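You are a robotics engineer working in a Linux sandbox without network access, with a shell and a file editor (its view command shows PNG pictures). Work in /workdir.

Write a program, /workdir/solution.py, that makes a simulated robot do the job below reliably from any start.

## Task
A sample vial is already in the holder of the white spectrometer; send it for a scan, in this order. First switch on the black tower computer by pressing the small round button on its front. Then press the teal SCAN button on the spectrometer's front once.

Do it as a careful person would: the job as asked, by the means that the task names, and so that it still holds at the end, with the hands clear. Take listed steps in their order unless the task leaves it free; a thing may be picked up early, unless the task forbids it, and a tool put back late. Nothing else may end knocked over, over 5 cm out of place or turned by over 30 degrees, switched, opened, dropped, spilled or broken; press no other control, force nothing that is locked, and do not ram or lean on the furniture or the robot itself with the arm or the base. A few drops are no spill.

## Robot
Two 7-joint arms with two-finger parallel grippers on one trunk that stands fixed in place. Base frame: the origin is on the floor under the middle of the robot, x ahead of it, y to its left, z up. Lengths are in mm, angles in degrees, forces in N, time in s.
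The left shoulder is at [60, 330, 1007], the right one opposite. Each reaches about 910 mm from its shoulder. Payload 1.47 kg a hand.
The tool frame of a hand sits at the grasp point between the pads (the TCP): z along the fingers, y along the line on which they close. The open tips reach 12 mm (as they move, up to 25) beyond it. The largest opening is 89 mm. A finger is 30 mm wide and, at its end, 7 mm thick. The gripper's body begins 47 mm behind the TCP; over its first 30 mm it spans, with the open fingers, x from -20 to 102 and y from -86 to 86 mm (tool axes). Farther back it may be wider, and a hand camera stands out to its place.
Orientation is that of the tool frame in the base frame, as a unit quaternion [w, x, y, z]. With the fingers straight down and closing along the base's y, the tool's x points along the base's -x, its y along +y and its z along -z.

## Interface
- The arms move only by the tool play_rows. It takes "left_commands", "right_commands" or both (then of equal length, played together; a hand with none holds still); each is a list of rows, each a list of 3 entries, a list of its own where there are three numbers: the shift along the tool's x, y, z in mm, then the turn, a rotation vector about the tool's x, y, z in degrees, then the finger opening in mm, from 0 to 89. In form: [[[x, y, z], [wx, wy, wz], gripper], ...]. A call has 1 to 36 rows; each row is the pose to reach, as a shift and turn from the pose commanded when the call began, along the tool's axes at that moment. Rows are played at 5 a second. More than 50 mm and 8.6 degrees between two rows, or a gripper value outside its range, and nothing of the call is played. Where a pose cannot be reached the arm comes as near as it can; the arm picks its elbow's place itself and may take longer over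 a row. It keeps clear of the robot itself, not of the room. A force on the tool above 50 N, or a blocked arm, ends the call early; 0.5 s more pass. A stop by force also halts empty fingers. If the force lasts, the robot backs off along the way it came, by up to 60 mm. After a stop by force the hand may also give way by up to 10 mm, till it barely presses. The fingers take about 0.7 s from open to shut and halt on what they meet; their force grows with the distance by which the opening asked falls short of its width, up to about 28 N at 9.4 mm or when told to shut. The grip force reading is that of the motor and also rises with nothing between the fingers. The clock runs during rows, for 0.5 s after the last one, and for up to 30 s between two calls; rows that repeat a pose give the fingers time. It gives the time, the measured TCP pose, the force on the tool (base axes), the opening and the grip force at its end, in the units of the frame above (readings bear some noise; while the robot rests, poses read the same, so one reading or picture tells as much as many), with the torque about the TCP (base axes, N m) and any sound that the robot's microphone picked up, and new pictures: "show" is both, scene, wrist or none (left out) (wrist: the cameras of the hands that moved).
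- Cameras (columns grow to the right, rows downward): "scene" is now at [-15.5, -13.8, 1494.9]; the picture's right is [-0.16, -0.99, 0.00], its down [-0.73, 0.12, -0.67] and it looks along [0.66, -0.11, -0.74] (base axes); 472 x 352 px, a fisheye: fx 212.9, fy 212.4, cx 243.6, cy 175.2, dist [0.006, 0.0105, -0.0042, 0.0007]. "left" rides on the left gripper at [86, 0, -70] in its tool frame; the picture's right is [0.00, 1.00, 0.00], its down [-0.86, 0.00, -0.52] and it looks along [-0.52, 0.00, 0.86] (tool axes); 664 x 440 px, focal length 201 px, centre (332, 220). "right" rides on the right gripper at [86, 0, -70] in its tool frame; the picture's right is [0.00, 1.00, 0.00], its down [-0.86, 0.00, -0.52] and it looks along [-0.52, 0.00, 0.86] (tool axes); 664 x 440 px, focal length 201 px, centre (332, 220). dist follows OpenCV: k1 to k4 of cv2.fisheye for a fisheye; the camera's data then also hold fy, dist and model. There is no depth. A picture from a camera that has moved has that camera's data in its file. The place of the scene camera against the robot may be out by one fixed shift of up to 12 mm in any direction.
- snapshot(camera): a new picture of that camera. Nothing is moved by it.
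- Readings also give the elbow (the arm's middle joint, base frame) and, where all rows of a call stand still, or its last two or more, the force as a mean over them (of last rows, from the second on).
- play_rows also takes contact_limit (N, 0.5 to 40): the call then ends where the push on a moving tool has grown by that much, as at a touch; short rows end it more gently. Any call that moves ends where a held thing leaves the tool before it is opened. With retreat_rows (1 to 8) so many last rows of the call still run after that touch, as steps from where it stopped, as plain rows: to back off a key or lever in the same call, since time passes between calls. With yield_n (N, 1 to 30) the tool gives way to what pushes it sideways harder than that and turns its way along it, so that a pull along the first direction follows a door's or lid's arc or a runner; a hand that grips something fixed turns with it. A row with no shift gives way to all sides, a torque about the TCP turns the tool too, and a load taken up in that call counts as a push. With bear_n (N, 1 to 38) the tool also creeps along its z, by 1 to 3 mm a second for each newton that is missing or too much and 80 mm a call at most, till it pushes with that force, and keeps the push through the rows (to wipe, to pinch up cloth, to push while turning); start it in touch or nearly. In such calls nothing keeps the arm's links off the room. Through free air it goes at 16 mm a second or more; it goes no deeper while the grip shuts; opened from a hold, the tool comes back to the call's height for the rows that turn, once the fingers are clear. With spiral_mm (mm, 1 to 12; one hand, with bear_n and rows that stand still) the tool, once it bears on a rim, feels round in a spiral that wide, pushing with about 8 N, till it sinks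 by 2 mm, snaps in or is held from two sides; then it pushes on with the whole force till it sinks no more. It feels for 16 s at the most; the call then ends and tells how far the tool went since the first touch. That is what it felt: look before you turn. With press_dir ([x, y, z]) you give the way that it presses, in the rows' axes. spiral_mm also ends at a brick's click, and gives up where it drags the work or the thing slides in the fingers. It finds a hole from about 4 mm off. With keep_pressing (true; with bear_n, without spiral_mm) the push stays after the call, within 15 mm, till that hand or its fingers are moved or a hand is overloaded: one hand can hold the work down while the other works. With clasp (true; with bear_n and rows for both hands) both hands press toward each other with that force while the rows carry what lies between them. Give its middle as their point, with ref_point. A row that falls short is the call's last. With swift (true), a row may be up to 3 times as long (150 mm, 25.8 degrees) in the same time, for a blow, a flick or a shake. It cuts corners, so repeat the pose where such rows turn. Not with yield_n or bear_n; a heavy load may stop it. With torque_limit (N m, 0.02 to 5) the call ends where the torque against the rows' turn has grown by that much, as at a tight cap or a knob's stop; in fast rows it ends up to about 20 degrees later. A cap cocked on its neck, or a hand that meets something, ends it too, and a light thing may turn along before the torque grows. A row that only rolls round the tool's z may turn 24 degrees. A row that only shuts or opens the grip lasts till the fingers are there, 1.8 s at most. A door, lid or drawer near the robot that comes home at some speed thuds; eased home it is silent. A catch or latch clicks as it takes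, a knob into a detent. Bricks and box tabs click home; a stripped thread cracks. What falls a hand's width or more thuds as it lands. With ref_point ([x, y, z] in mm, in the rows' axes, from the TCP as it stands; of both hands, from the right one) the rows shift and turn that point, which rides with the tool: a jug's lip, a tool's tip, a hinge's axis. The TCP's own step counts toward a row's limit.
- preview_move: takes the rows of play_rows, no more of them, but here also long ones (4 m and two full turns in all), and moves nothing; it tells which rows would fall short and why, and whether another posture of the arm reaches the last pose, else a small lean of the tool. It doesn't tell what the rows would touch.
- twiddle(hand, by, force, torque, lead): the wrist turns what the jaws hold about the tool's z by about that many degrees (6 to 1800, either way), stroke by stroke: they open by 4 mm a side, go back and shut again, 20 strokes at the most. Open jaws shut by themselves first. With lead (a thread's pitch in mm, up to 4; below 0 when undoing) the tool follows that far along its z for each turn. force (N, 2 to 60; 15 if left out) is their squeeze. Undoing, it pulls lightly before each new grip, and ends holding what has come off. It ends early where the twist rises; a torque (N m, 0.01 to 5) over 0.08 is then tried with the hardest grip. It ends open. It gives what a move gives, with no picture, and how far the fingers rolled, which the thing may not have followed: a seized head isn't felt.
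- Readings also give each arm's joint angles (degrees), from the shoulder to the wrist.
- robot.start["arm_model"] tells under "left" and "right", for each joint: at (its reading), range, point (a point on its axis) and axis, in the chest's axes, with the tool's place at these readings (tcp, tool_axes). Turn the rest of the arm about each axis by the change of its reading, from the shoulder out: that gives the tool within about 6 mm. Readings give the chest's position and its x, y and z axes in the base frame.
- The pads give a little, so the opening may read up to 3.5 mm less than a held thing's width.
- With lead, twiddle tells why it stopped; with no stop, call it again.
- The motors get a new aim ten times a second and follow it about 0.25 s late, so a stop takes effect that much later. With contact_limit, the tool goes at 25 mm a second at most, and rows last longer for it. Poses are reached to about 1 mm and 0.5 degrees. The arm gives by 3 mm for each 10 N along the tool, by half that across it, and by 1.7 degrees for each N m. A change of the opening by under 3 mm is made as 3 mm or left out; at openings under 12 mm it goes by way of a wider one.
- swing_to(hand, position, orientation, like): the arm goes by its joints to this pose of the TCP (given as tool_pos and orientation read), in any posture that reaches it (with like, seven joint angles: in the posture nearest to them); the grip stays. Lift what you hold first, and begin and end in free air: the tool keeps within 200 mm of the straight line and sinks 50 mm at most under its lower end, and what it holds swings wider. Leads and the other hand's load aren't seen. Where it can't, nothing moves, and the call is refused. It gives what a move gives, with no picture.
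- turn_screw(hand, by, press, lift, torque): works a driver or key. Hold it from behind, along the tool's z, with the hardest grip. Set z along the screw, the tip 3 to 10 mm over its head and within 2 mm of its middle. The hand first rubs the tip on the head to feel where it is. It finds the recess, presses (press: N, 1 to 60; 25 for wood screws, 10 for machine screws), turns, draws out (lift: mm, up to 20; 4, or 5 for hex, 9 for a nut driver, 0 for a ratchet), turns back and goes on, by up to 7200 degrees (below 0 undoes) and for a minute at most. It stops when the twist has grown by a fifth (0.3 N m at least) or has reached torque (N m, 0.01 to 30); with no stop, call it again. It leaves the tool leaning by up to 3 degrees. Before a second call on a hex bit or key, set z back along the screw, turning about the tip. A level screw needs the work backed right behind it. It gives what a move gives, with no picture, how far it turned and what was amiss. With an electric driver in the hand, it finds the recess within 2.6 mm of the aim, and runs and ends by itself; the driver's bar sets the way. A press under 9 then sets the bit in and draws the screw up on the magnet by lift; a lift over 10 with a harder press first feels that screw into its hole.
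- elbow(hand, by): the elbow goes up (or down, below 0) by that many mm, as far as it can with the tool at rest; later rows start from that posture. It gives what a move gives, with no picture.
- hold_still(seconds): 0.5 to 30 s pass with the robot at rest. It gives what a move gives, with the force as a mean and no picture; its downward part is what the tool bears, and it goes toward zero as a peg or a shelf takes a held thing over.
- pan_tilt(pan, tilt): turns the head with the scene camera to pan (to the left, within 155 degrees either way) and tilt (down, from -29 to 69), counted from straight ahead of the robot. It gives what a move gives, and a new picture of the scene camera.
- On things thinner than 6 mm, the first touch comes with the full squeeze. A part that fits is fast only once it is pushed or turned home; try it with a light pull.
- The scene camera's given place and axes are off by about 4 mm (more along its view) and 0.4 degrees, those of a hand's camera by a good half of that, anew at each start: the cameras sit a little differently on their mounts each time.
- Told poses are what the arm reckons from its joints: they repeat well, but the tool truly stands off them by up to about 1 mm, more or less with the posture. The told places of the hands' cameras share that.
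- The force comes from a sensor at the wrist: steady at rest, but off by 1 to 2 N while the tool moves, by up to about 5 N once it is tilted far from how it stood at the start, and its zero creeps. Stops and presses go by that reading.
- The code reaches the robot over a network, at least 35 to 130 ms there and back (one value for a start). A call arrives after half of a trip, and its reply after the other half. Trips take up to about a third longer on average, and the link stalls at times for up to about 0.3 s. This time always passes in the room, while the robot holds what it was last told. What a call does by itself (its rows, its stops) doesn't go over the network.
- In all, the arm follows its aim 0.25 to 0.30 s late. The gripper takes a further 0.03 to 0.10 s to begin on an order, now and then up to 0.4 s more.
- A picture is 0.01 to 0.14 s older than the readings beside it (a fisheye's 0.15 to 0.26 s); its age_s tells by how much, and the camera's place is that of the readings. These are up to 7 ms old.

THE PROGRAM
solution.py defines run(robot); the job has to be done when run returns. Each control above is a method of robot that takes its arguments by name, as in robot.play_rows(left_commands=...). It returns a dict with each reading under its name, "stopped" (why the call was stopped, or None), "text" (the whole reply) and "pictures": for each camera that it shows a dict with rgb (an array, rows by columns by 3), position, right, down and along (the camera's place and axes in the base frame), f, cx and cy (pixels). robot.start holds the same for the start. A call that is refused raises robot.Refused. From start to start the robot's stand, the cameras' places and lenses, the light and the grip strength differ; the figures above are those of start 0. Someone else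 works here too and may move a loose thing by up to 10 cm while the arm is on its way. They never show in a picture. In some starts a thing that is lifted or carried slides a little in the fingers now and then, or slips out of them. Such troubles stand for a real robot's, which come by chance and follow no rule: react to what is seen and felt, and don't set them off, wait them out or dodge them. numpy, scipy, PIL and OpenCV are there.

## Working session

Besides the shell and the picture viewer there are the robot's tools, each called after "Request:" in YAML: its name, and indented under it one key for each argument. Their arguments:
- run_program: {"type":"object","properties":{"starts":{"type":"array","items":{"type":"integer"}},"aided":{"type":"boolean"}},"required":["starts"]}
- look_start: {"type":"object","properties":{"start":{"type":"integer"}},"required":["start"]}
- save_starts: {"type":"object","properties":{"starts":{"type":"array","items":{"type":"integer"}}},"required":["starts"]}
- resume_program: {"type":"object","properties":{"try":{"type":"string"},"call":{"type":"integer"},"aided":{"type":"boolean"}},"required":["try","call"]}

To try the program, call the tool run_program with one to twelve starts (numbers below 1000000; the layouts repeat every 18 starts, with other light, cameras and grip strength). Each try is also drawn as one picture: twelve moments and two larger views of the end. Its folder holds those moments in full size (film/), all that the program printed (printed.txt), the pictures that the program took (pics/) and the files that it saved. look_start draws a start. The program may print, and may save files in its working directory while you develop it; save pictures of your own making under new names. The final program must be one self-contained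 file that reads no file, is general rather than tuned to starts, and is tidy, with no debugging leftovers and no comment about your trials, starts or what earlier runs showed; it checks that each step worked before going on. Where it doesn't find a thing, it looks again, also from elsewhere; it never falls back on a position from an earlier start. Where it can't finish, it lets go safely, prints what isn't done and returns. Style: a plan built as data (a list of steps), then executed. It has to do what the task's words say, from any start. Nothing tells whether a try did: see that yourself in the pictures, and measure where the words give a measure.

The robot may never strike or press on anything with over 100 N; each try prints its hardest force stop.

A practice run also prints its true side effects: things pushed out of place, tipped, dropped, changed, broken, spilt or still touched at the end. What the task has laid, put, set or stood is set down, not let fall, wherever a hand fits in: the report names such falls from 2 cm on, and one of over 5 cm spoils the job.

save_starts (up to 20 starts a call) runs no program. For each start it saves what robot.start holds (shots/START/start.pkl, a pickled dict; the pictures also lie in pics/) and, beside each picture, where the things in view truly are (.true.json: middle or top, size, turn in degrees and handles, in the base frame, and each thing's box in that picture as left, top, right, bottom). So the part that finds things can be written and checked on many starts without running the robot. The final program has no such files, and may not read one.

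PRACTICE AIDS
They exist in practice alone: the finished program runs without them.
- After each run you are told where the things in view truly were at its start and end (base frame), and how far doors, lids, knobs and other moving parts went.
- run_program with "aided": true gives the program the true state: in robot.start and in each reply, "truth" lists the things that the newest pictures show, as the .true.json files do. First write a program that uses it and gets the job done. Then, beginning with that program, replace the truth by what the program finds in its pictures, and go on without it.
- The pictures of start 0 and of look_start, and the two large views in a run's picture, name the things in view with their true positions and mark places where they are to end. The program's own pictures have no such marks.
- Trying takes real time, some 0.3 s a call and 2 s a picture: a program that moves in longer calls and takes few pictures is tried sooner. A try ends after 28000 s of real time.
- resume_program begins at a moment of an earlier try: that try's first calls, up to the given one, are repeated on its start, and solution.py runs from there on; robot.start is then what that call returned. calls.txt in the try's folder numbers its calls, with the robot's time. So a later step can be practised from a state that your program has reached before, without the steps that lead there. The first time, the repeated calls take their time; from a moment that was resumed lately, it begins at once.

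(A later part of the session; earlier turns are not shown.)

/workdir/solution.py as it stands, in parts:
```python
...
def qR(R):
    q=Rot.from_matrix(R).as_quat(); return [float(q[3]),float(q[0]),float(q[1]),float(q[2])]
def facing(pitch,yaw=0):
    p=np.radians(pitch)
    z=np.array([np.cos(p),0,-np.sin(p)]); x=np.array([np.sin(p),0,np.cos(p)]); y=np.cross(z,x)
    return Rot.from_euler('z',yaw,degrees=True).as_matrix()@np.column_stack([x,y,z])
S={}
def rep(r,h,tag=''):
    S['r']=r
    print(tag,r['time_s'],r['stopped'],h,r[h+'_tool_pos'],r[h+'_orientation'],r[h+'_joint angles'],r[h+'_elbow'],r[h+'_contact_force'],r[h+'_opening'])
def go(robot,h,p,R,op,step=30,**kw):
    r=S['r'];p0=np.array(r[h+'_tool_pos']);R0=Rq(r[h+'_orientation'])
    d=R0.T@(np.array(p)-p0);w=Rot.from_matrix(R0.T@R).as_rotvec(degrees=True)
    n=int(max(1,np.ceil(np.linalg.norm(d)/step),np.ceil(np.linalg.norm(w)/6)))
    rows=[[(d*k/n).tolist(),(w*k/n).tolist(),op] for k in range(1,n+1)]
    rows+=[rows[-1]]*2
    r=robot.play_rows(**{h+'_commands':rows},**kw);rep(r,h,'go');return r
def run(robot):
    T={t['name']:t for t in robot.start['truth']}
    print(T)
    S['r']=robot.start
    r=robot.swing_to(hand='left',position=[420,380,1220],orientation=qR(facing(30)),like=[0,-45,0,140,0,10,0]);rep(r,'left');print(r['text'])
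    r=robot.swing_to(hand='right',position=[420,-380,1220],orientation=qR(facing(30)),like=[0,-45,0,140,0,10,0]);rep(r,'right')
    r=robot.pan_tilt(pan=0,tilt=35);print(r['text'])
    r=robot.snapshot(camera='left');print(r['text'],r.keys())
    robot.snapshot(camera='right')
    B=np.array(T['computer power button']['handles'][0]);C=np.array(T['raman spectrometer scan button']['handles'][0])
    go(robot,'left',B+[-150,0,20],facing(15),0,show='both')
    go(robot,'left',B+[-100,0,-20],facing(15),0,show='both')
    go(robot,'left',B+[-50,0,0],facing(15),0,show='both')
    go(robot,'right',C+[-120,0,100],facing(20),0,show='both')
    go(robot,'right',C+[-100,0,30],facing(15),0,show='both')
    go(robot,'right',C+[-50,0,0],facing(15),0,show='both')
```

```bash
cd /workdir; ls -R runs/002_start0; cat runs/002_start0/calls.txt | cut -c1-200; head -c 1500 runs/002_start0/printed.txt
```

```text
runs/002_start0:
calls.txt
film
film.png
pics
printed.txt
solution.py

runs/002_start0/film:
00_0s.png
01_7s.png
02_8s.png
03_8s.png
04_11s.png
05_13s.png
06_14s.png
07_17s.png
08_19s.png
09_19s.png
10_20s.png
11_20s.png

runs/002_start0/pics:
000_left.json
000_left.png
000_right.json
000_right.png
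000_scene.json
000_scene.png
004_scene.json
004_scene.png
005_left.json
005_left.png
006_right.json
006_right.png
007_left.json
007_left.png
007_scene.json
007_scene.png
008_left.json
008_left.png
008_scene.json
008_scene.png
009_left.json
009_left.png
009_scene.json
009_scene.png
010_right.json
010_right.png
010_scene.json
010_scene.png
011_right.json
011_right.png
011_scene.json
011_scene.png
012_right.json
012_right.png
012_scene.json
012_scene.png
1 3.7 s swing_to
2 7.0 s swing_to
3 8.2 s pan_tilt
4 8.3 s snapshot
5 8.4 s snapshot
6 11.0 s play_rows
7 12.7 s play_rows
8 14.1 s play_rows
9 16.7 s play_rows
10 18.9 s play_rows
11 20.3 s play_rows
{'computer power button': {'name': 'computer power button', 'centre': [661.0, 230.0, 1070.0], 'handles': [[658.0, 230.0, 1070.0]], 'moves': 'slides', 'axis': [1.0, 0.0, 0.0], 'now': -0.0, 'shut_open': [0.0, 3.0]}, 'raman spectrometer scan button': {'name': 'raman spectrometer scan button', 'centre': [601.0, -225.0, 970.0], 'handles': [[598.0, -225.0, 970.0]], 'moves': 'slides', 'axis': [1.0, 0.0, 0.0], 'now': -0.0, 'shut_open': [0.0, 3.0]}}
 3.7 None left [419.5, 380.4, 1219.9] [-0.001, 0.866, -0.002, 0.501] [-4.6, -60.6, -4.7, 149.6, 7.6, 31.6, -13.7] [-168.9, 316.1, 1197.0] [-0.1, -1.2, -2.2] 88.7
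time_s: 3.7
left_tool_pos: [419.5, 380.4, 1219.9]
left_orientation: [-0.001, 0.866, -0.002, 0.501]
left_contact_force: [-0.1, -1.2, -2.2]
left_ft_torque: [0.1, -0.28, 0.15]
left_opening: 88.7
left_gripper_force: 0.1
left_joint angles: [-4.6, -60.6, -4.7, 149.6, 7.6, 31.6, -13.7]
left_elbow: [-168.9, 316.1, 1197.0]
right_tool_pos: [296.2, -122.1, 1289.4]
right_orientation: [0.0, 0.0, 1.0, 0.0]
right_contact_force: [0.0, 0.0, 0.5]
right_ft_torque: [0.01, -0.01, 0.01]
right_opening: 88.7
right_gripper_force: 0.0
right_joint angles: [41.6, -14.9, -0.2, 76.2, -0.1, 118.7, -138.6]
right_elbow: [41.9, -346.1, 1303.9]
chest position: [-0.0, 0.1, 1006.9]
chest axes: [[1.0, 0.0, 0.0], [0.0, 1.0, 0.0], [0.0, 0.0, 1.0]]
head pan, tilt: [-9.1, 48.0]
 7.0 None right [419.6, -380.5, 1220.0] [0.0, 0.866, -0.002, 0.501] [-4.7, -60.7, -4.7, 149.7, 7.7, 31.5, -13.4] [-169.1, -315.9, 1196.1] [-0.5, -
```

View /workdir/runs/002_start0/film.png

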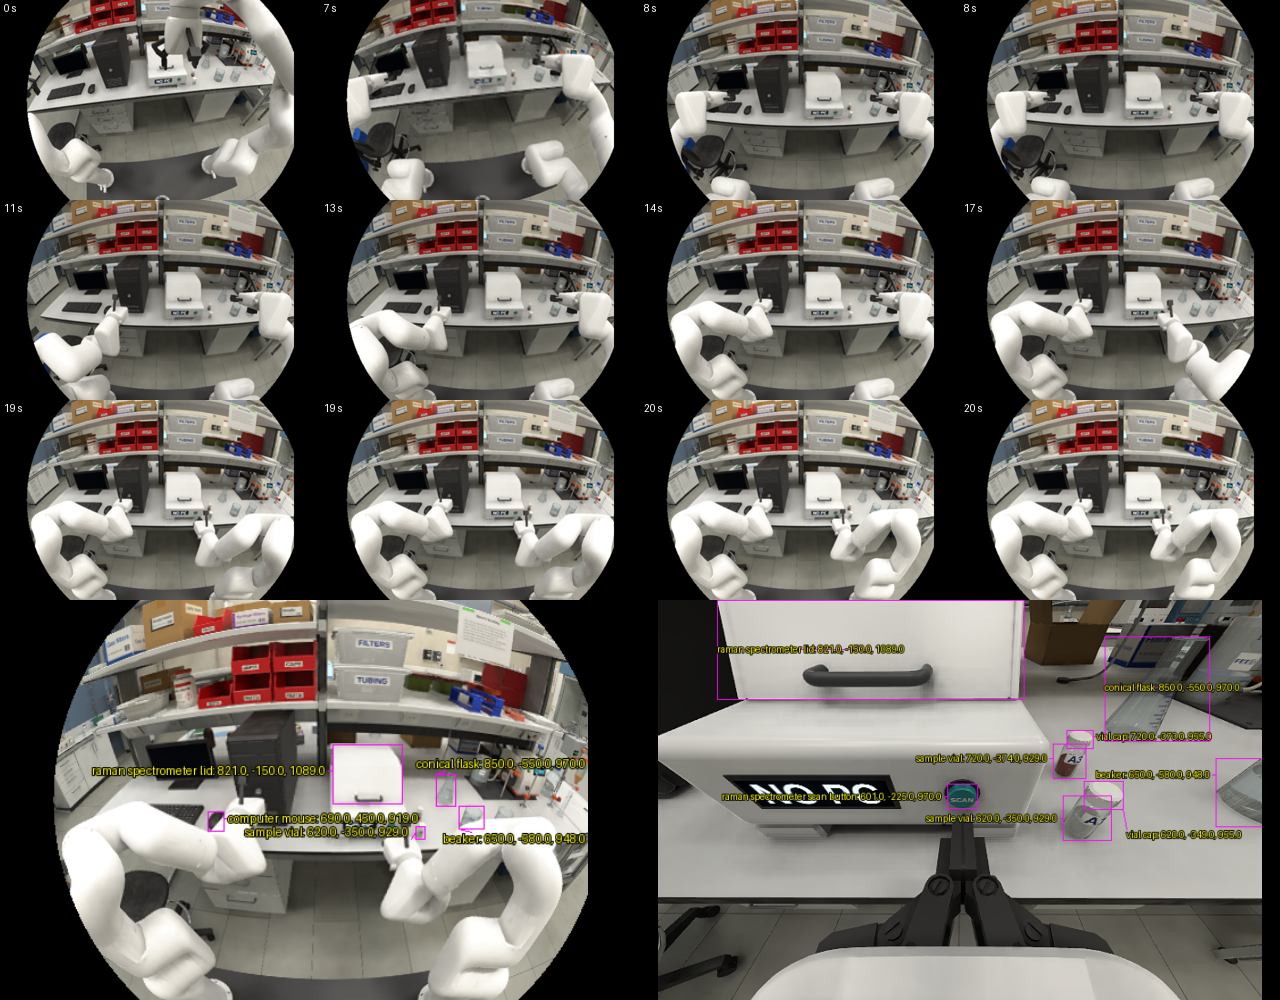

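```bash
cd /workdir; cat > mont.py <<'E'
import sys,cv2,numpy as np
out,cols=sys.argv[1],int(sys.argv[2]); ims=[cv2.imread(f) for f in sys.argv[3:]]
H=max(a.shape[0] for a in ims);W=max(a.shape[1] for a in ims)
ims=[cv2.copyMakeBorder(a,0,H-a.shape[0],0,W-a.shape[1],cv2.BORDER_CONSTANT) for a in ims]
while len(ims)%cols: ims.append(np.zeros_like(ims[0]))
cv2.imwrite(out,np.vstack([np.hstack(ims[i:i+cols]) for i in range(0,len(ims),cols)]))
E
cd runs/002_start0/pics; python3 ../../../mont.py /workdir/a.png 2 005_left.png 007_left.png 008_left.png 009_left.png;  python3 ../../../mont.py /workdir/b.png 2 006_right.png 010_right.png 011_right.png 012_right.png 004_scene.png
```

```text
(no output)
```

View /workdir/a.png

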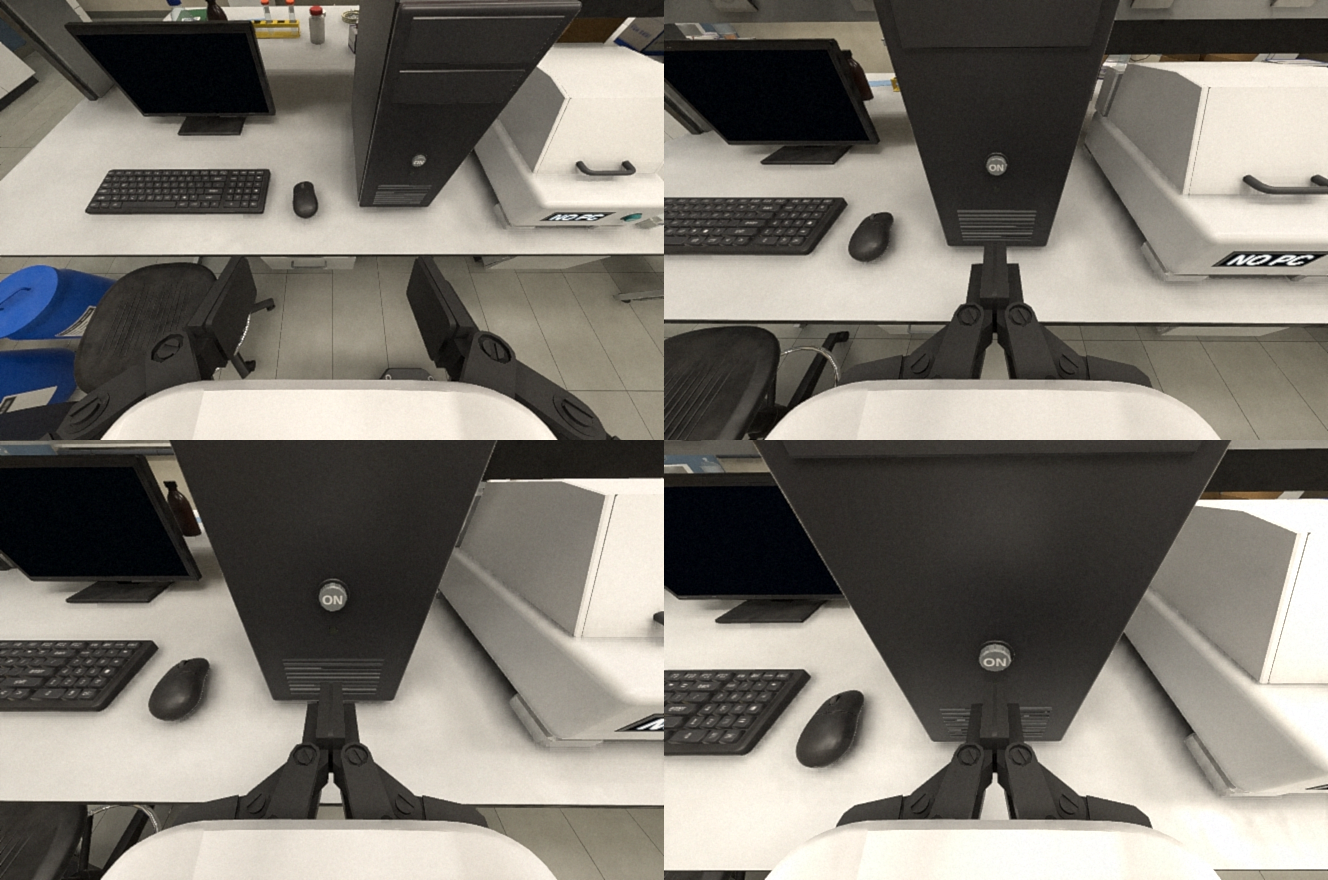

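View /workdir/b.png

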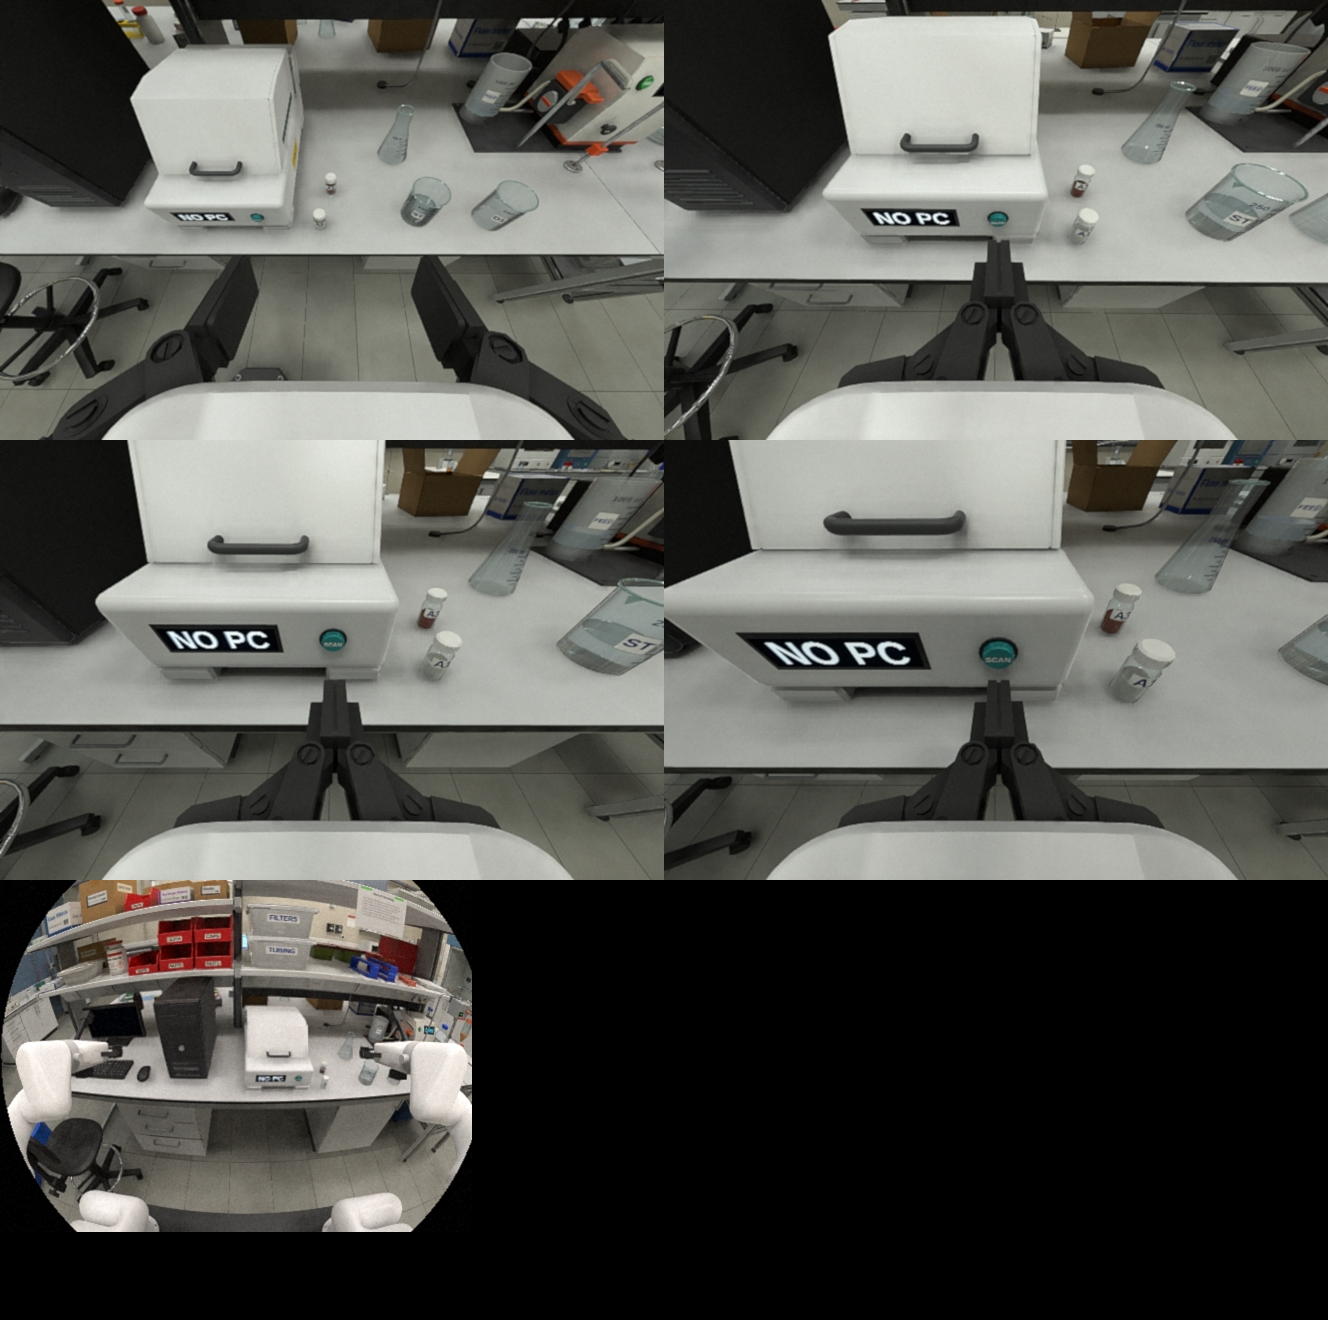

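```bash
cd /workdir; python3 - <<'E'
s=open('solution.py').read()
s=s[:s.index('def run(robot)')]
open('base.txt','w').write(s)
s+='''
TIP=np.array([15,0,24.])
def tr(r,n):
    for t in r.get('truth',[]):
        if n in t['name']: return t.get('now')
def probe(robot,h,B,name):
    R=facing(15)
    p=B+[0,0,2]-R@TIP
    go(robot,h,p+[-60,0,0],R,0,show='wrist')
    go(robot,h,p+[-10,0,0],R,0,show='wrist')
    for d in range(-2,9):
        r=go(robot,h,p+[d,0,0],R,0,show='wrist')
        print('   d',d,tr(r,name),[l for l in r['text'].splitlines() if 'sound' in l or 'hear' in l])
        if r[h+'_contact_force'][0]<-12: break
    print(r['text'])
    r=go(robot,h,p+[-60,0,0],R,0,show='both');print(r['text'])
def run(robot):
    T={t['name']:t for t in robot.start['truth']}
    S['r']=robot.start
    r=robot.swing_to(hand='left',position=[420,380,1220],orientation=qR(facing(30)),like=[0,-45,0,140,0,10,0]);rep(r,'left')
    r=robot.swing_to(hand='right',position=[420,-380,1220],orientation=qR(facing(30)),like=[0,-45,0,140,0,10,0]);rep(r,'right')
    r=robot.pan_tilt(pan=0,tilt=35)
    B=np.array(T['computer power button']['handles'][0]);C=np.array(T['raman spectrometer scan button']['handles'][0])
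    go(robot,'right',C+[-120,0,100],facing(20),0,show='wrist')
    go(robot,'right',C+[-100,0,30],facing(15),0,show='wrist')
    probe(robot,'left',B,'power')
    for k in range(8):
        r=robot.hold_still(seconds=2);print(r['time_s'],r['text'][-100:]);robot.snapshot(camera='right');robot.snapshot(camera='left')
    S['r']=r
    probe(robot,'right',C,'scan')
    for k in range(8):
        r=robot.hold_still(seconds=2);print(r['time_s'],r['text'][-100:]);robot.snapshot(camera='right');robot.snapshot(camera='left')
'''
open('solution.py','w').write(s)
E
```

```text
(no output)
```

Request:
run_program:
  starts: [0]
  aided: true

```text
start 0: the program ran to its end; ended at 90 s after 77 calls; force stops 0; side effects: none; picture: runs/003_start0/film.png
truly, at the start (base frame, mm): computer power button middle [661.0, 230.0, 1070.0], slid to -0.0 (shut 0.0, open 3.0); raman spectrometer scan button middle [601.0, -225.0, 970.0], slid to -0.0 (shut 0.0, open 3.0)
truly, at the end (base frame, mm): computer power button middle [661.0, 230.0, 1070.0], slid to -0.0 (shut 0.0, open 3.0); raman spectrometer scan button middle [601.0, -225.0, 970.0], slid to -0.0 (shut 0.0, open 3.0); vial cap middle [620.0, -349.0, 955.0], turned -90.0 degrees; sample vial middle [620.0, -350.0, 929.0], turned -90.0 degrees; vial cap middle [720.0, -373.0, 955.0], turned -90.0 degrees; sample vial middle [720.0, -374.0, 929.0], turned -90.0 degrees; computer mouse middle [690.0, 450.0, 919.0], turned -80.0 degrees; raman spectrometer lid middle [821.0, -150.0, 1089.0], turned to -0.0 degrees (shut 0.0, open 62.0); beaker middle [650.0, -580.0, 948.0], turned -90.0 degrees
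truly, parts that move: computer power button slides from 0 (shut) to 3 (open) mm: -0 at the start, -0 to 3 on the way, -0 at the end; raman spectrometer scan button slides from 0 (shut) to 3 (open) mm: -0 at the start, -0 to 3 on the way, -0 at the end; raman spectrometer lid turns from 0 (shut) to 62 (open) degrees: -0 at the start, -0 to -0 on the way, -0 at the end
t_elbow: [79.0, 293.1, 1302.1]
right_tool_pos: [574.2, -224.2, 963.7]
right_orientation: [0.002, 0.794, 0.0, 0.607]
right_contact_force: [-15.4, 0.4, 1.5]
right_mean force: [-15.43, 0.24, 1.4]
right_ft_torque: [0.04, -0.22, -0.04]
right_opening: 0.0
right_gripper_force: 22.2
right_joint angles: [-22.8, 25.4, 50.7, 149.3, 29.9, -71.4, -24.7]
right_elbow: [219.1, -353.1, 1257.0]
right joints allow a turn about the tool's z of: [250.0, -170.0]
chest position: [-0.4, 0.1, 1006.9]
chest axes: [[1.0, 0.0, 0.0004], [0.0, 1.0, 0.0], [-0.0004, 0.0, 1.0]]
head pan, tilt: [0.1, 35.0]
go 67.5 None right [517.5, -226.8, 964.0] [-0.002, 0.794, -0.003, 0.607] [-25.0, 19.6, 55.9, 160.0, 33.0, -75.6, -18.5] [191.9, -343.8, 1273.0] [-0.7, -0.2, -0.2] 0.0
time_s: 67.5
left_tool_pos: [577.5, 230.6, 1064.9]
left_orientation: [0.002, 0.795, -0.001, 0.606]
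left_contact_force: [-0.2, -1.5, -3.1]
left_mean force: [-0.01, -1.47, -2.94]
left_ft_torque: [0.05, -0.44, 0.21]
left_opening: 0.0
left_gripper_force: 23.2
left_joint angles: [-28.5, -6.5, 51.5, 150.9, 30.8, -42.6, -12.0]
left_elbow: [79.0, 293.1, 1302.1]
right_tool_pos: [517.5, -226.8, 964.0]
right_orientation: [-0.002, 0.794, -0.003, 0.607]
right_contact_force: [-0.7, -0.2, -0.2]
right_mean force: [-1.07, -0.31, -0.05]
right_ft_torque: [0.04, -0.06, -0.01]
right_opening: 0.0
right_gripper_force: 22.4
right_joint angles: [-25.0, 19.6, 55.9, 160.0, 33.0, -75.6, -18.5]
right_elbow: [191.9, -343.8, 1273.0]
right joints allow a turn about the tool's z of: [230.0, -170.0]
chest position: [-0.0, 0.1, 1006.9]
chest axes: [[1.0, 0.0, 0.0], [0.0, 1.0, 0.0], [0.0, 0.0, 1.0]]
head pan, tilt: [0.1, 35.0]
70.1  1006.9]
chest axes: [[1.0, 0.0, 0.0], [0.0, 1.0, 0.0], [0.0, 0.0, 1.0]]
head pan, tilt: [0.1, 35.0]
72.9  1006.9]
chest axes: [[1.0, 0.0, 0.0], [0.0, 1.0, 0.0], [0.0, 0.0, 1.0]]
head pan, tilt: [0.1, 35.0]
75.7  1006.9]
chest axes: [[1.0, 0.0, 0.0], [0.0, 1.0, 0.0], [0.0, 0.0, 1.0]]
head pan, tilt: [0.1, 35.0]
78.4  1006.9]
chest axes: [[1.0, 0.0, 0.0], [0.0, 1.0, 0.0], [0.0, 0.0, 1.0]]
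head pan, tilt: [0.1, 35.0]
81.2  1006.9]
chest axes: [[1.0, 0.0, 0.0], [0.0, 1.0, 0.0], [0.0, 0.0, 1.0]]
head pan, tilt: [0.1, 35.0]
84.0  1006.9]
chest axes: [[1.0, 0.0, 0.0], [0.0, 1.0, 0.0], [0.0, 0.0, 1.0]]
head pan, tilt: [0.1, 35.0]
86.8  1006.9]
chest axes: [[1.0, 0.0, 0.0], [0.0, 1.0, 0.0], [0.0, 0.0, 1.0]]
head pan, tilt: [0.1, 35.0]
89.5  1006.9]
chest axes: [[1.0, 0.0, 0.0], [0.0, 1.0, 0.0], [0.0, 0.0, 1.0]]
head pan, tilt: [0.1, 35.0]
```

```bash
cd /workdir/runs/003_start0; grep -E "^go|^   d" printed.txt | cut -c1-200; grep -vE "^(go|   d|left|right|chest|head|time|[0-9])" printed.txt; cat calls.txt | tr '\n' ';'; ls pics/*.png | tr '\n' ' '
```

```text
go 10.8 None right [478.4, -224.6, 1069.9] [0.001, 0.82, 0.0, 0.573] [-15.9, -41.0, 40.5, 168.3, 17.1, -20.2, 13.4] [-87.0, -253.2, 1253.9] [-1.4, -0.4, 0.0] 0.0
go 12.9 None right [498.4, -225.6, 1000.5] [-0.001, 0.794, 0.0, 0.608] [-29.5, -2.4, 61.9, 165.6, 35.5, -60.8, -7.3] [93.0, -296.1, 1300.8] [-1.0, -0.2, -0.2] 0.0
go 15.7 None left [571.0, 229.9, 1064.0] [-0.001, 0.794, 0.002, 0.608] [-28.2, -7.5, 52.0, 152.0, 31.7, -43.3, -11.6] [74.0, 291.0, 1302.0] [0.0, -1.6, -2.9] 0.0
go 17.1 None left [621.3, 230.4, 1064.1] [0.001, 0.793, -0.002, 0.609] [-28.9, 6.1, 53.0, 141.2, 34.5, -46.3, -24.1] [134.9, 322.9, 1295.1] [0.3, -1.4, -3.0] 0.0
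go 18.4 None left [629.0, 230.4, 1063.0] [0.0, 0.792, -0.001, 0.61] [-28.2, 8.1, 52.4, 139.5, 35.0, -46.8, -26.0] [144.1, 327.7, 1293.1] [-0.1, -1.5, -2.9] 0.0
   d -2 -0.0 []
go 19.6 None left [630.1, 229.5, 1064.3] [-0.001, 0.794, 0.001, 0.607] [-27.7, 8.0, 52.4, 138.9, 36.3, -46.1, -26.9] [144.1, 327.0, 1293.1] [0.2, -1.5, -2.8] 0.0
   d -1 -0.0 []
go 20.8 None left [630.8, 229.5, 1063.3] [-0.001, 0.794, 0.001, 0.607] [-27.6, 8.4, 52.3, 138.8, 36.3, -46.4, -27.1] [145.0, 328.0, 1292.0] [-0.7, -1.5, -2.6] 0.0
   d 0 0.2 []
go 22.0 None left [631.3, 230.3, 1064.2] [-0.001, 0.791, 0.001, 0.612] [-27.7, 8.7, 52.2, 138.8, 35.5, -47.1, -26.7] [147.0, 329.0, 1292.0] [-1.1, -2.0, -2.4] 0.0
   d 1 0.8 []
go 23.2 None left [632.9, 230.4, 1063.7] [0.002, 0.794, -0.003, 0.608] [-28.2, 8.5, 52.1, 138.8, 34.6, -46.0, -26.3] [145.9, 329.1, 1291.8] [-1.8, -1.8, -1.9] 0.0
   d 2 2.3 ['heard: click']
go 24.5 None left [633.7, 229.9, 1063.5] [-0.001, 0.793, 0.0, 0.609] [-27.4, 9.1, 52.0, 138.2, 36.1, -46.7, -27.5] [148.9, 329.0, 1290.9] [-2.2, -1.3, -2.4] 0.0
   d 3 3.0 []
go 25.7 None left [633.8, 229.8, 1063.5] [0.002, 0.793, 0.004, 0.609] [-27.5, 9.2, 52.0, 138.2, 35.8, -46.7, -26.9] [149.0, 329.9, 1291.1] [-5.4, -1.3, -2.6] 0.0
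   d 4 3.0 []
go 26.9 None left [634.0, 230.1, 1063.5] [0.002, 0.793, -0.002, 0.609] [-27.8, 9.0, 51.9, 138.4, 35.0, -46.4, -26.9] [147.9, 329.9, 1291.0] [-10.5, -0.4, -2.4] 0.0
   d 5 3.0 []
go 28.2 None left [634.2, 229.8, 1063.4] [-0.002, 0.793, 0.002, 0.61] [-26.8, 9.6, 51.7, 137.8, 36.6, -47.0, -28.1] [151.1, 330.1, 1290.1] [-18.5, 0.6, -2.6] 0.0
   d 6 3.0 []
go 29.8 None left [577.7, 230.5, 1064.6] [0.002, 0.795, -0.001, 0.606] [-28.5, -6.5, 51.6, 150.9, 30.7, -42.6, -12.0] [79.1, 293.9, 1301.8] [-0.2, -1.6, -2.8] 0.0
go 53.4 None right [511.2, -224.9, 963.3] [-0.001, 0.792, -0.001, 0.61] [-24.9, 20.4, 56.6, 160.7, 33.2, -77.6, -18.8] [196.2, -345.1, 1271.1] [-0.7, 0.3, -0.1] 0.0
go 54.8 None right [560.6, -225.1, 964.1] [0.002, 0.792, 0.002, 0.61] [-23.6, 24.4, 51.8, 152.0, 30.0, -73.2, -23.6] [215.0, -352.0, 1260.0] [-0.5, -0.6, -0.4] 0.0
go 56.1 None right [569.3, -225.5, 963.4] [-0.001, 0.795, -0.001, 0.607] [-23.7, 24.7, 51.4, 150.5, 29.7, -71.5, -23.9] [216.0, -353.8, 1259.1] [-1.0, 0.2, -0.2] 0.0
   d -2 -0.0 []
go 57.3 None right [569.2, -224.4, 963.3] [-0.002, 0.792, 0.0, 0.61] [-23.2, 25.4, 51.1, 150.4, 29.4, -72.6, -24.0] [219.1, -354.0, 1256.9] [-0.8, 0.1, -0.2] 0.0
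   d -1 -0.0 []
go 58.5 None right [571.0, -225.4, 964.5] [0.002, 0.795, 0.002, 0.607] [-23.5, 24.6, 51.2, 150.2, 30.0, -71.2, -24.4] [215.1, -352.9, 1259.9] [-1.9, -0.4, -0.1] 0.0
   d 0 0.3 []
go 59.7 None right [571.7, -225.1, 963.6] [0.002, 0.792, -0.004, 0.61] [-22.8, 25.8, 50.8, 149.7, 30.0, -72.6, -24.3] [220.8, -352.9, 1256.0] [-2.1, 0.1, 0.1] 0.0
   d 1 1.2 []
go 61.0 None right [572.7, -225.3, 963.4] [-0.001, 0.794, -0.001, 0.607] [-23.4, 25.1, 51.0, 149.9, 29.6, -71.4, -24.2] [217.8, -354.1, 1258.0] [-2.9, -0.7, 0.2] 0.0
   d 2 2.1 ['heard: click']
go 62.2 None right [573.9, -224.3, 963.6] [0.0, 0.793, 0.002, 0.61] [-23.1, 25.5, 50.7, 149.6, 29.2, -71.8, -24.5] [220.0, -354.0, 1256.9] [-3.9, -0.8, -0.1] 0.0
   d 3 3.0 []
go 63.4 None right [573.9, -224.4, 963.6] [-0.001, 0.793, 0.003, 0.609] [-23.2, 25.5, 50.6, 149.7, 28.9, -71.7, -24.4] [219.2, -354.0, 1257.1] [-6.0, -0.1, -0.2] 0.0
   d 4 3.0 []
go 64.6 None right [574.1, -224.3, 963.5] [0.0, 0.792, 0.001, 0.61] [-22.9, 25.7, 50.5, 149.5, 29.2, -72.0, -24.6] [221.0, -354.1, 1255.9] [-10.6, 0.5, -0.3] 0.0
   d 5 3.0 []
go 65.9 None right [574.2, -224.2, 963.7] [0.002, 0.794, 0.0, 0.607] [-22.8, 25.4, 50.7, 149.3, 29.9, -71.4, -24.7] [219.1, -353.1, 1257.0] [-15.4, 0.4, 1.5] 0.0
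   d 6 3.0 []
go 67.5 None right [517.5, -226.8, 964.0] [-0.002, 0.794, -0.003, 0.607] [-25.0, 19.6, 55.9, 160.0, 33.0, -75.6, -18.5] [191.9, -343.8, 1273.0] [-0.7, -0.2, -0.2] 0.0
 3.7 None left [419.6, 379.5, 1219.9] [-0.002, 0.866, 0.002, 0.5] [-4.5, -60.6, -4.5, 149.6, 6.9, 31.5, -12.6] [-168.9, 316.1, 1197.0] [0.0, -1.0, -1.9] 88.7
 7.0 None right [419.8, -380.0, 1219.8] [0.0, 0.866, 0.0, 0.5] [-4.5, -60.5, -4.7, 149.6, 7.4, 31.6, -13.3] [-168.9, -316.1, 1197.1] [-0.8, 0.5, 0.5] 88.7
1 3.7 s swing_to;2 7.0 s swing_to;3 8.2 s pan_tilt;4 10.8 s play_rows;5 12.9 s play_rows;6 15.7 s play_rows;7 17.1 s play_rows;8 18.4 s play_rows;9 19.6 s play_rows;10 20.8 s play_rows;11 22.0 s play_rows;12 23.2 s play_rows;13 24.5 s play_rows;14 25.7 s play_rows;15 26.9 s play_rows;16 28.2 s play_rows;17 29.8 s play_rows;18 32.4 s hold_still;19 32.5 s snapshot;20 32.6 s snapshot;21 35.2 s hold_still;22 35.3 s snapshot;23 35.3 s snapshot;24 37.9 s hold_still;25 38.0 s snapshot;26 38.1 s snapshot;27 40.7 s hold_still;28 40.8 s snapshot;29 40.9 s snapshot;30 43.5 s hold_still;31 43.6 s snapshot;32 43.7 s snapshot;33 46.2 s hold_still;34 46.3 s snapshot;35 46.4 s snapshot;36 49.0 s hold_still;37 49.1 s snapshot;38 49.2 s snapshot;39 51.8 s hold_still;40 51.9 s snapshot;41 52.0 s snapshot;42 53.4 s play_rows;43 54.8 s play_rows;44 56.1 s play_rows;45 57.3 s play_rows;46 58.5 s play_rows;47 59.7 s play_rows;48 61.0 s play_rows;49 62.2 s play_rows;50 63.4 s play_rows;51 64.6 s play_rows;52 65.9 s play_rows;53 67.5 s play_rows;54 70.1 s hold_still;55 70.2 s snapshot;56 70.3 s snapshot;57 72.9 s hold_still;58 73.0 s snapshot;59 73.1 s snapshot;60 75.7 s hold_still;61 75.7 s snapshot;62 75.8 s snapshot;63 78.4 s hold_still;64 78.5 s snapshot;65 78.6 s snapshot;66 81.2 s hold_still;67 81.3 s snapshot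;68 81.4 s snapshot;69 84.0 s hold_still;70 84.1 s snapshot;71 84.2 s snapshot;72 86.8 s hold_still;73 86.9 s snapshot;74 87.0 s snapshot;75 89.5 s hold_still;76 89.6 s snapshot;77 89.7 s snapshot;pics/000_left.png pics/000_right.png pics/000_scene.png pics/004_scene.png pics/005_right.png pics/006_right.png pics/007_left.png pics/009_left.png pics/010_left.png pics/011_left.png pics/012_left.png pics/014_left.png pics/015_left.png pics/016_left.png pics/017_left.png pics/018_left.png pics/020_left.png pics/021_left.png pics/021_scene.png pics/023_right.png pics/024_left.png pics/027_right.png pics/028_left.png pics/030_right.png pics/031_left.png pics/034_right.png pics/035_left.png pics/037_right.png pics/038_left.png pics/041_right.png pics/042_left.png pics/044_right.png pics/045_left.png pics/048_right.png pics/049_left.png pics/050_right.png pics/051_right.png pics/052_right.png pics/053_right.png pics/055_right.png pics/056_right.png pics/057_right.png pics/058_right.png pics/059_right.png pics/061_right.png pics/062_right.png pics/063_right.png pics/063_scene.png pics/065_right.png pics/066_left.png pics/069_right.png pics/070_left.png pics/072_right.png pics/073_left.png pics/076_right.png pics/077_left.png pics/079_right.png pics/080_left.png pics/083_right.png pics/084_left.png pics/086_right.png pics/087_left.png pics/090_right.png pics/091_left.png 
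```

View /workdir/runs/003_start0/film.png

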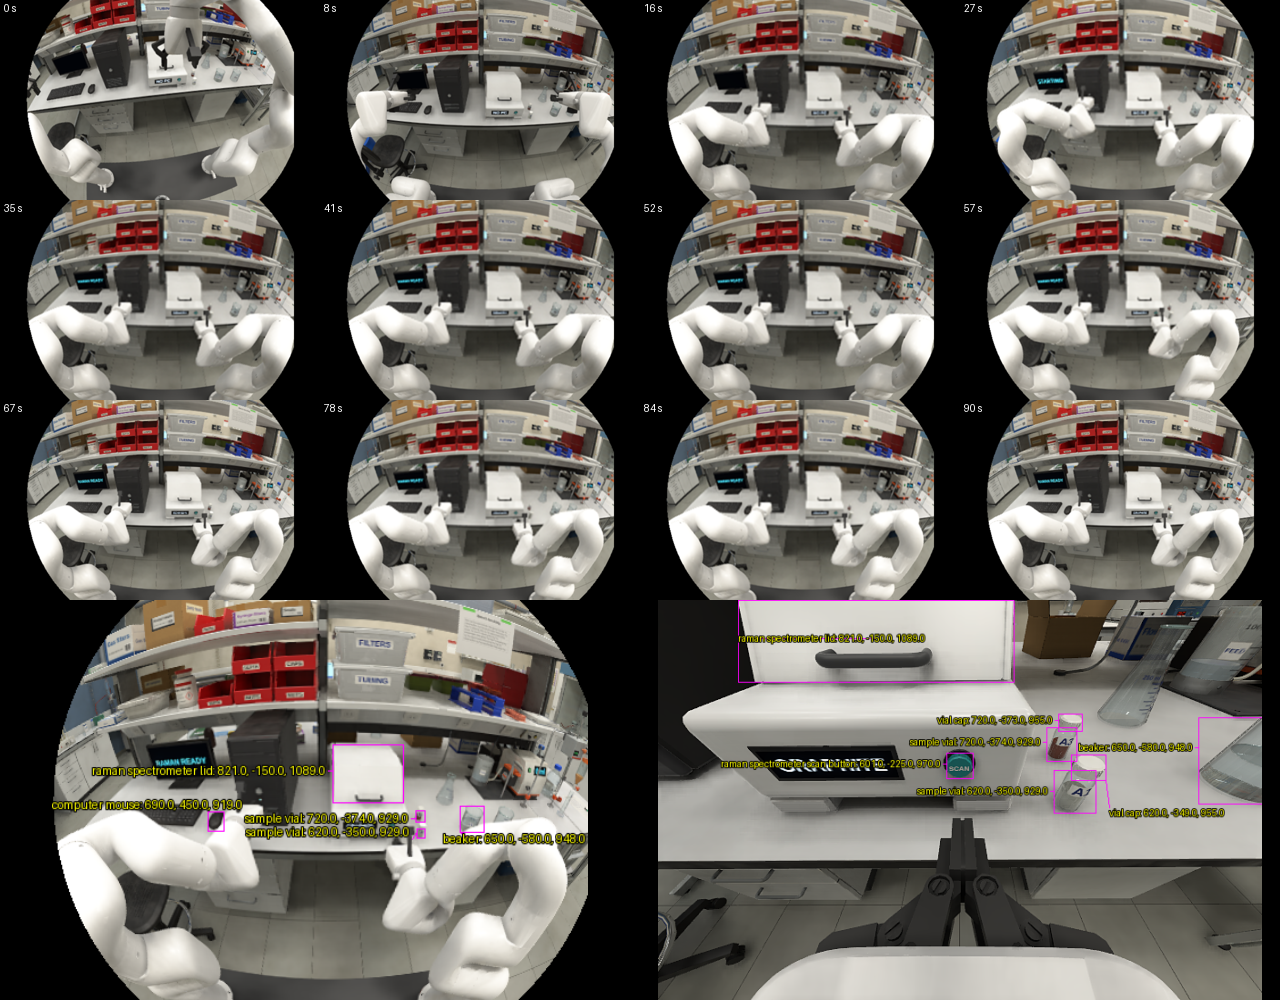

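```bash
cd /workdir/runs/003_start0/pics; python3 ../../../mont.py /workdir/a.png 2 012_left.png 014_left.png 020_left.png 021_left.png 024_left.png 091_left.png
python3 - <<'E'
import cv2,glob,numpy as np
fs=sorted(glob.glob('*_right.png'))[2:]
ims=[]
for f in fs:
    a=cv2.imread(f)[130:270,40:380].copy(); cv2.putText(a,f,(5,15),0,.5,(0,0,255),1); ims.append(a)
while len(ims)%4: ims.append(ims[0]*0)
cv2.imwrite('/workdir/b.png',np.vstack([np.hstack(ims[i:i+4]) for i in range(0,len(ims),4)]))
E
```

```text
(no output)
```

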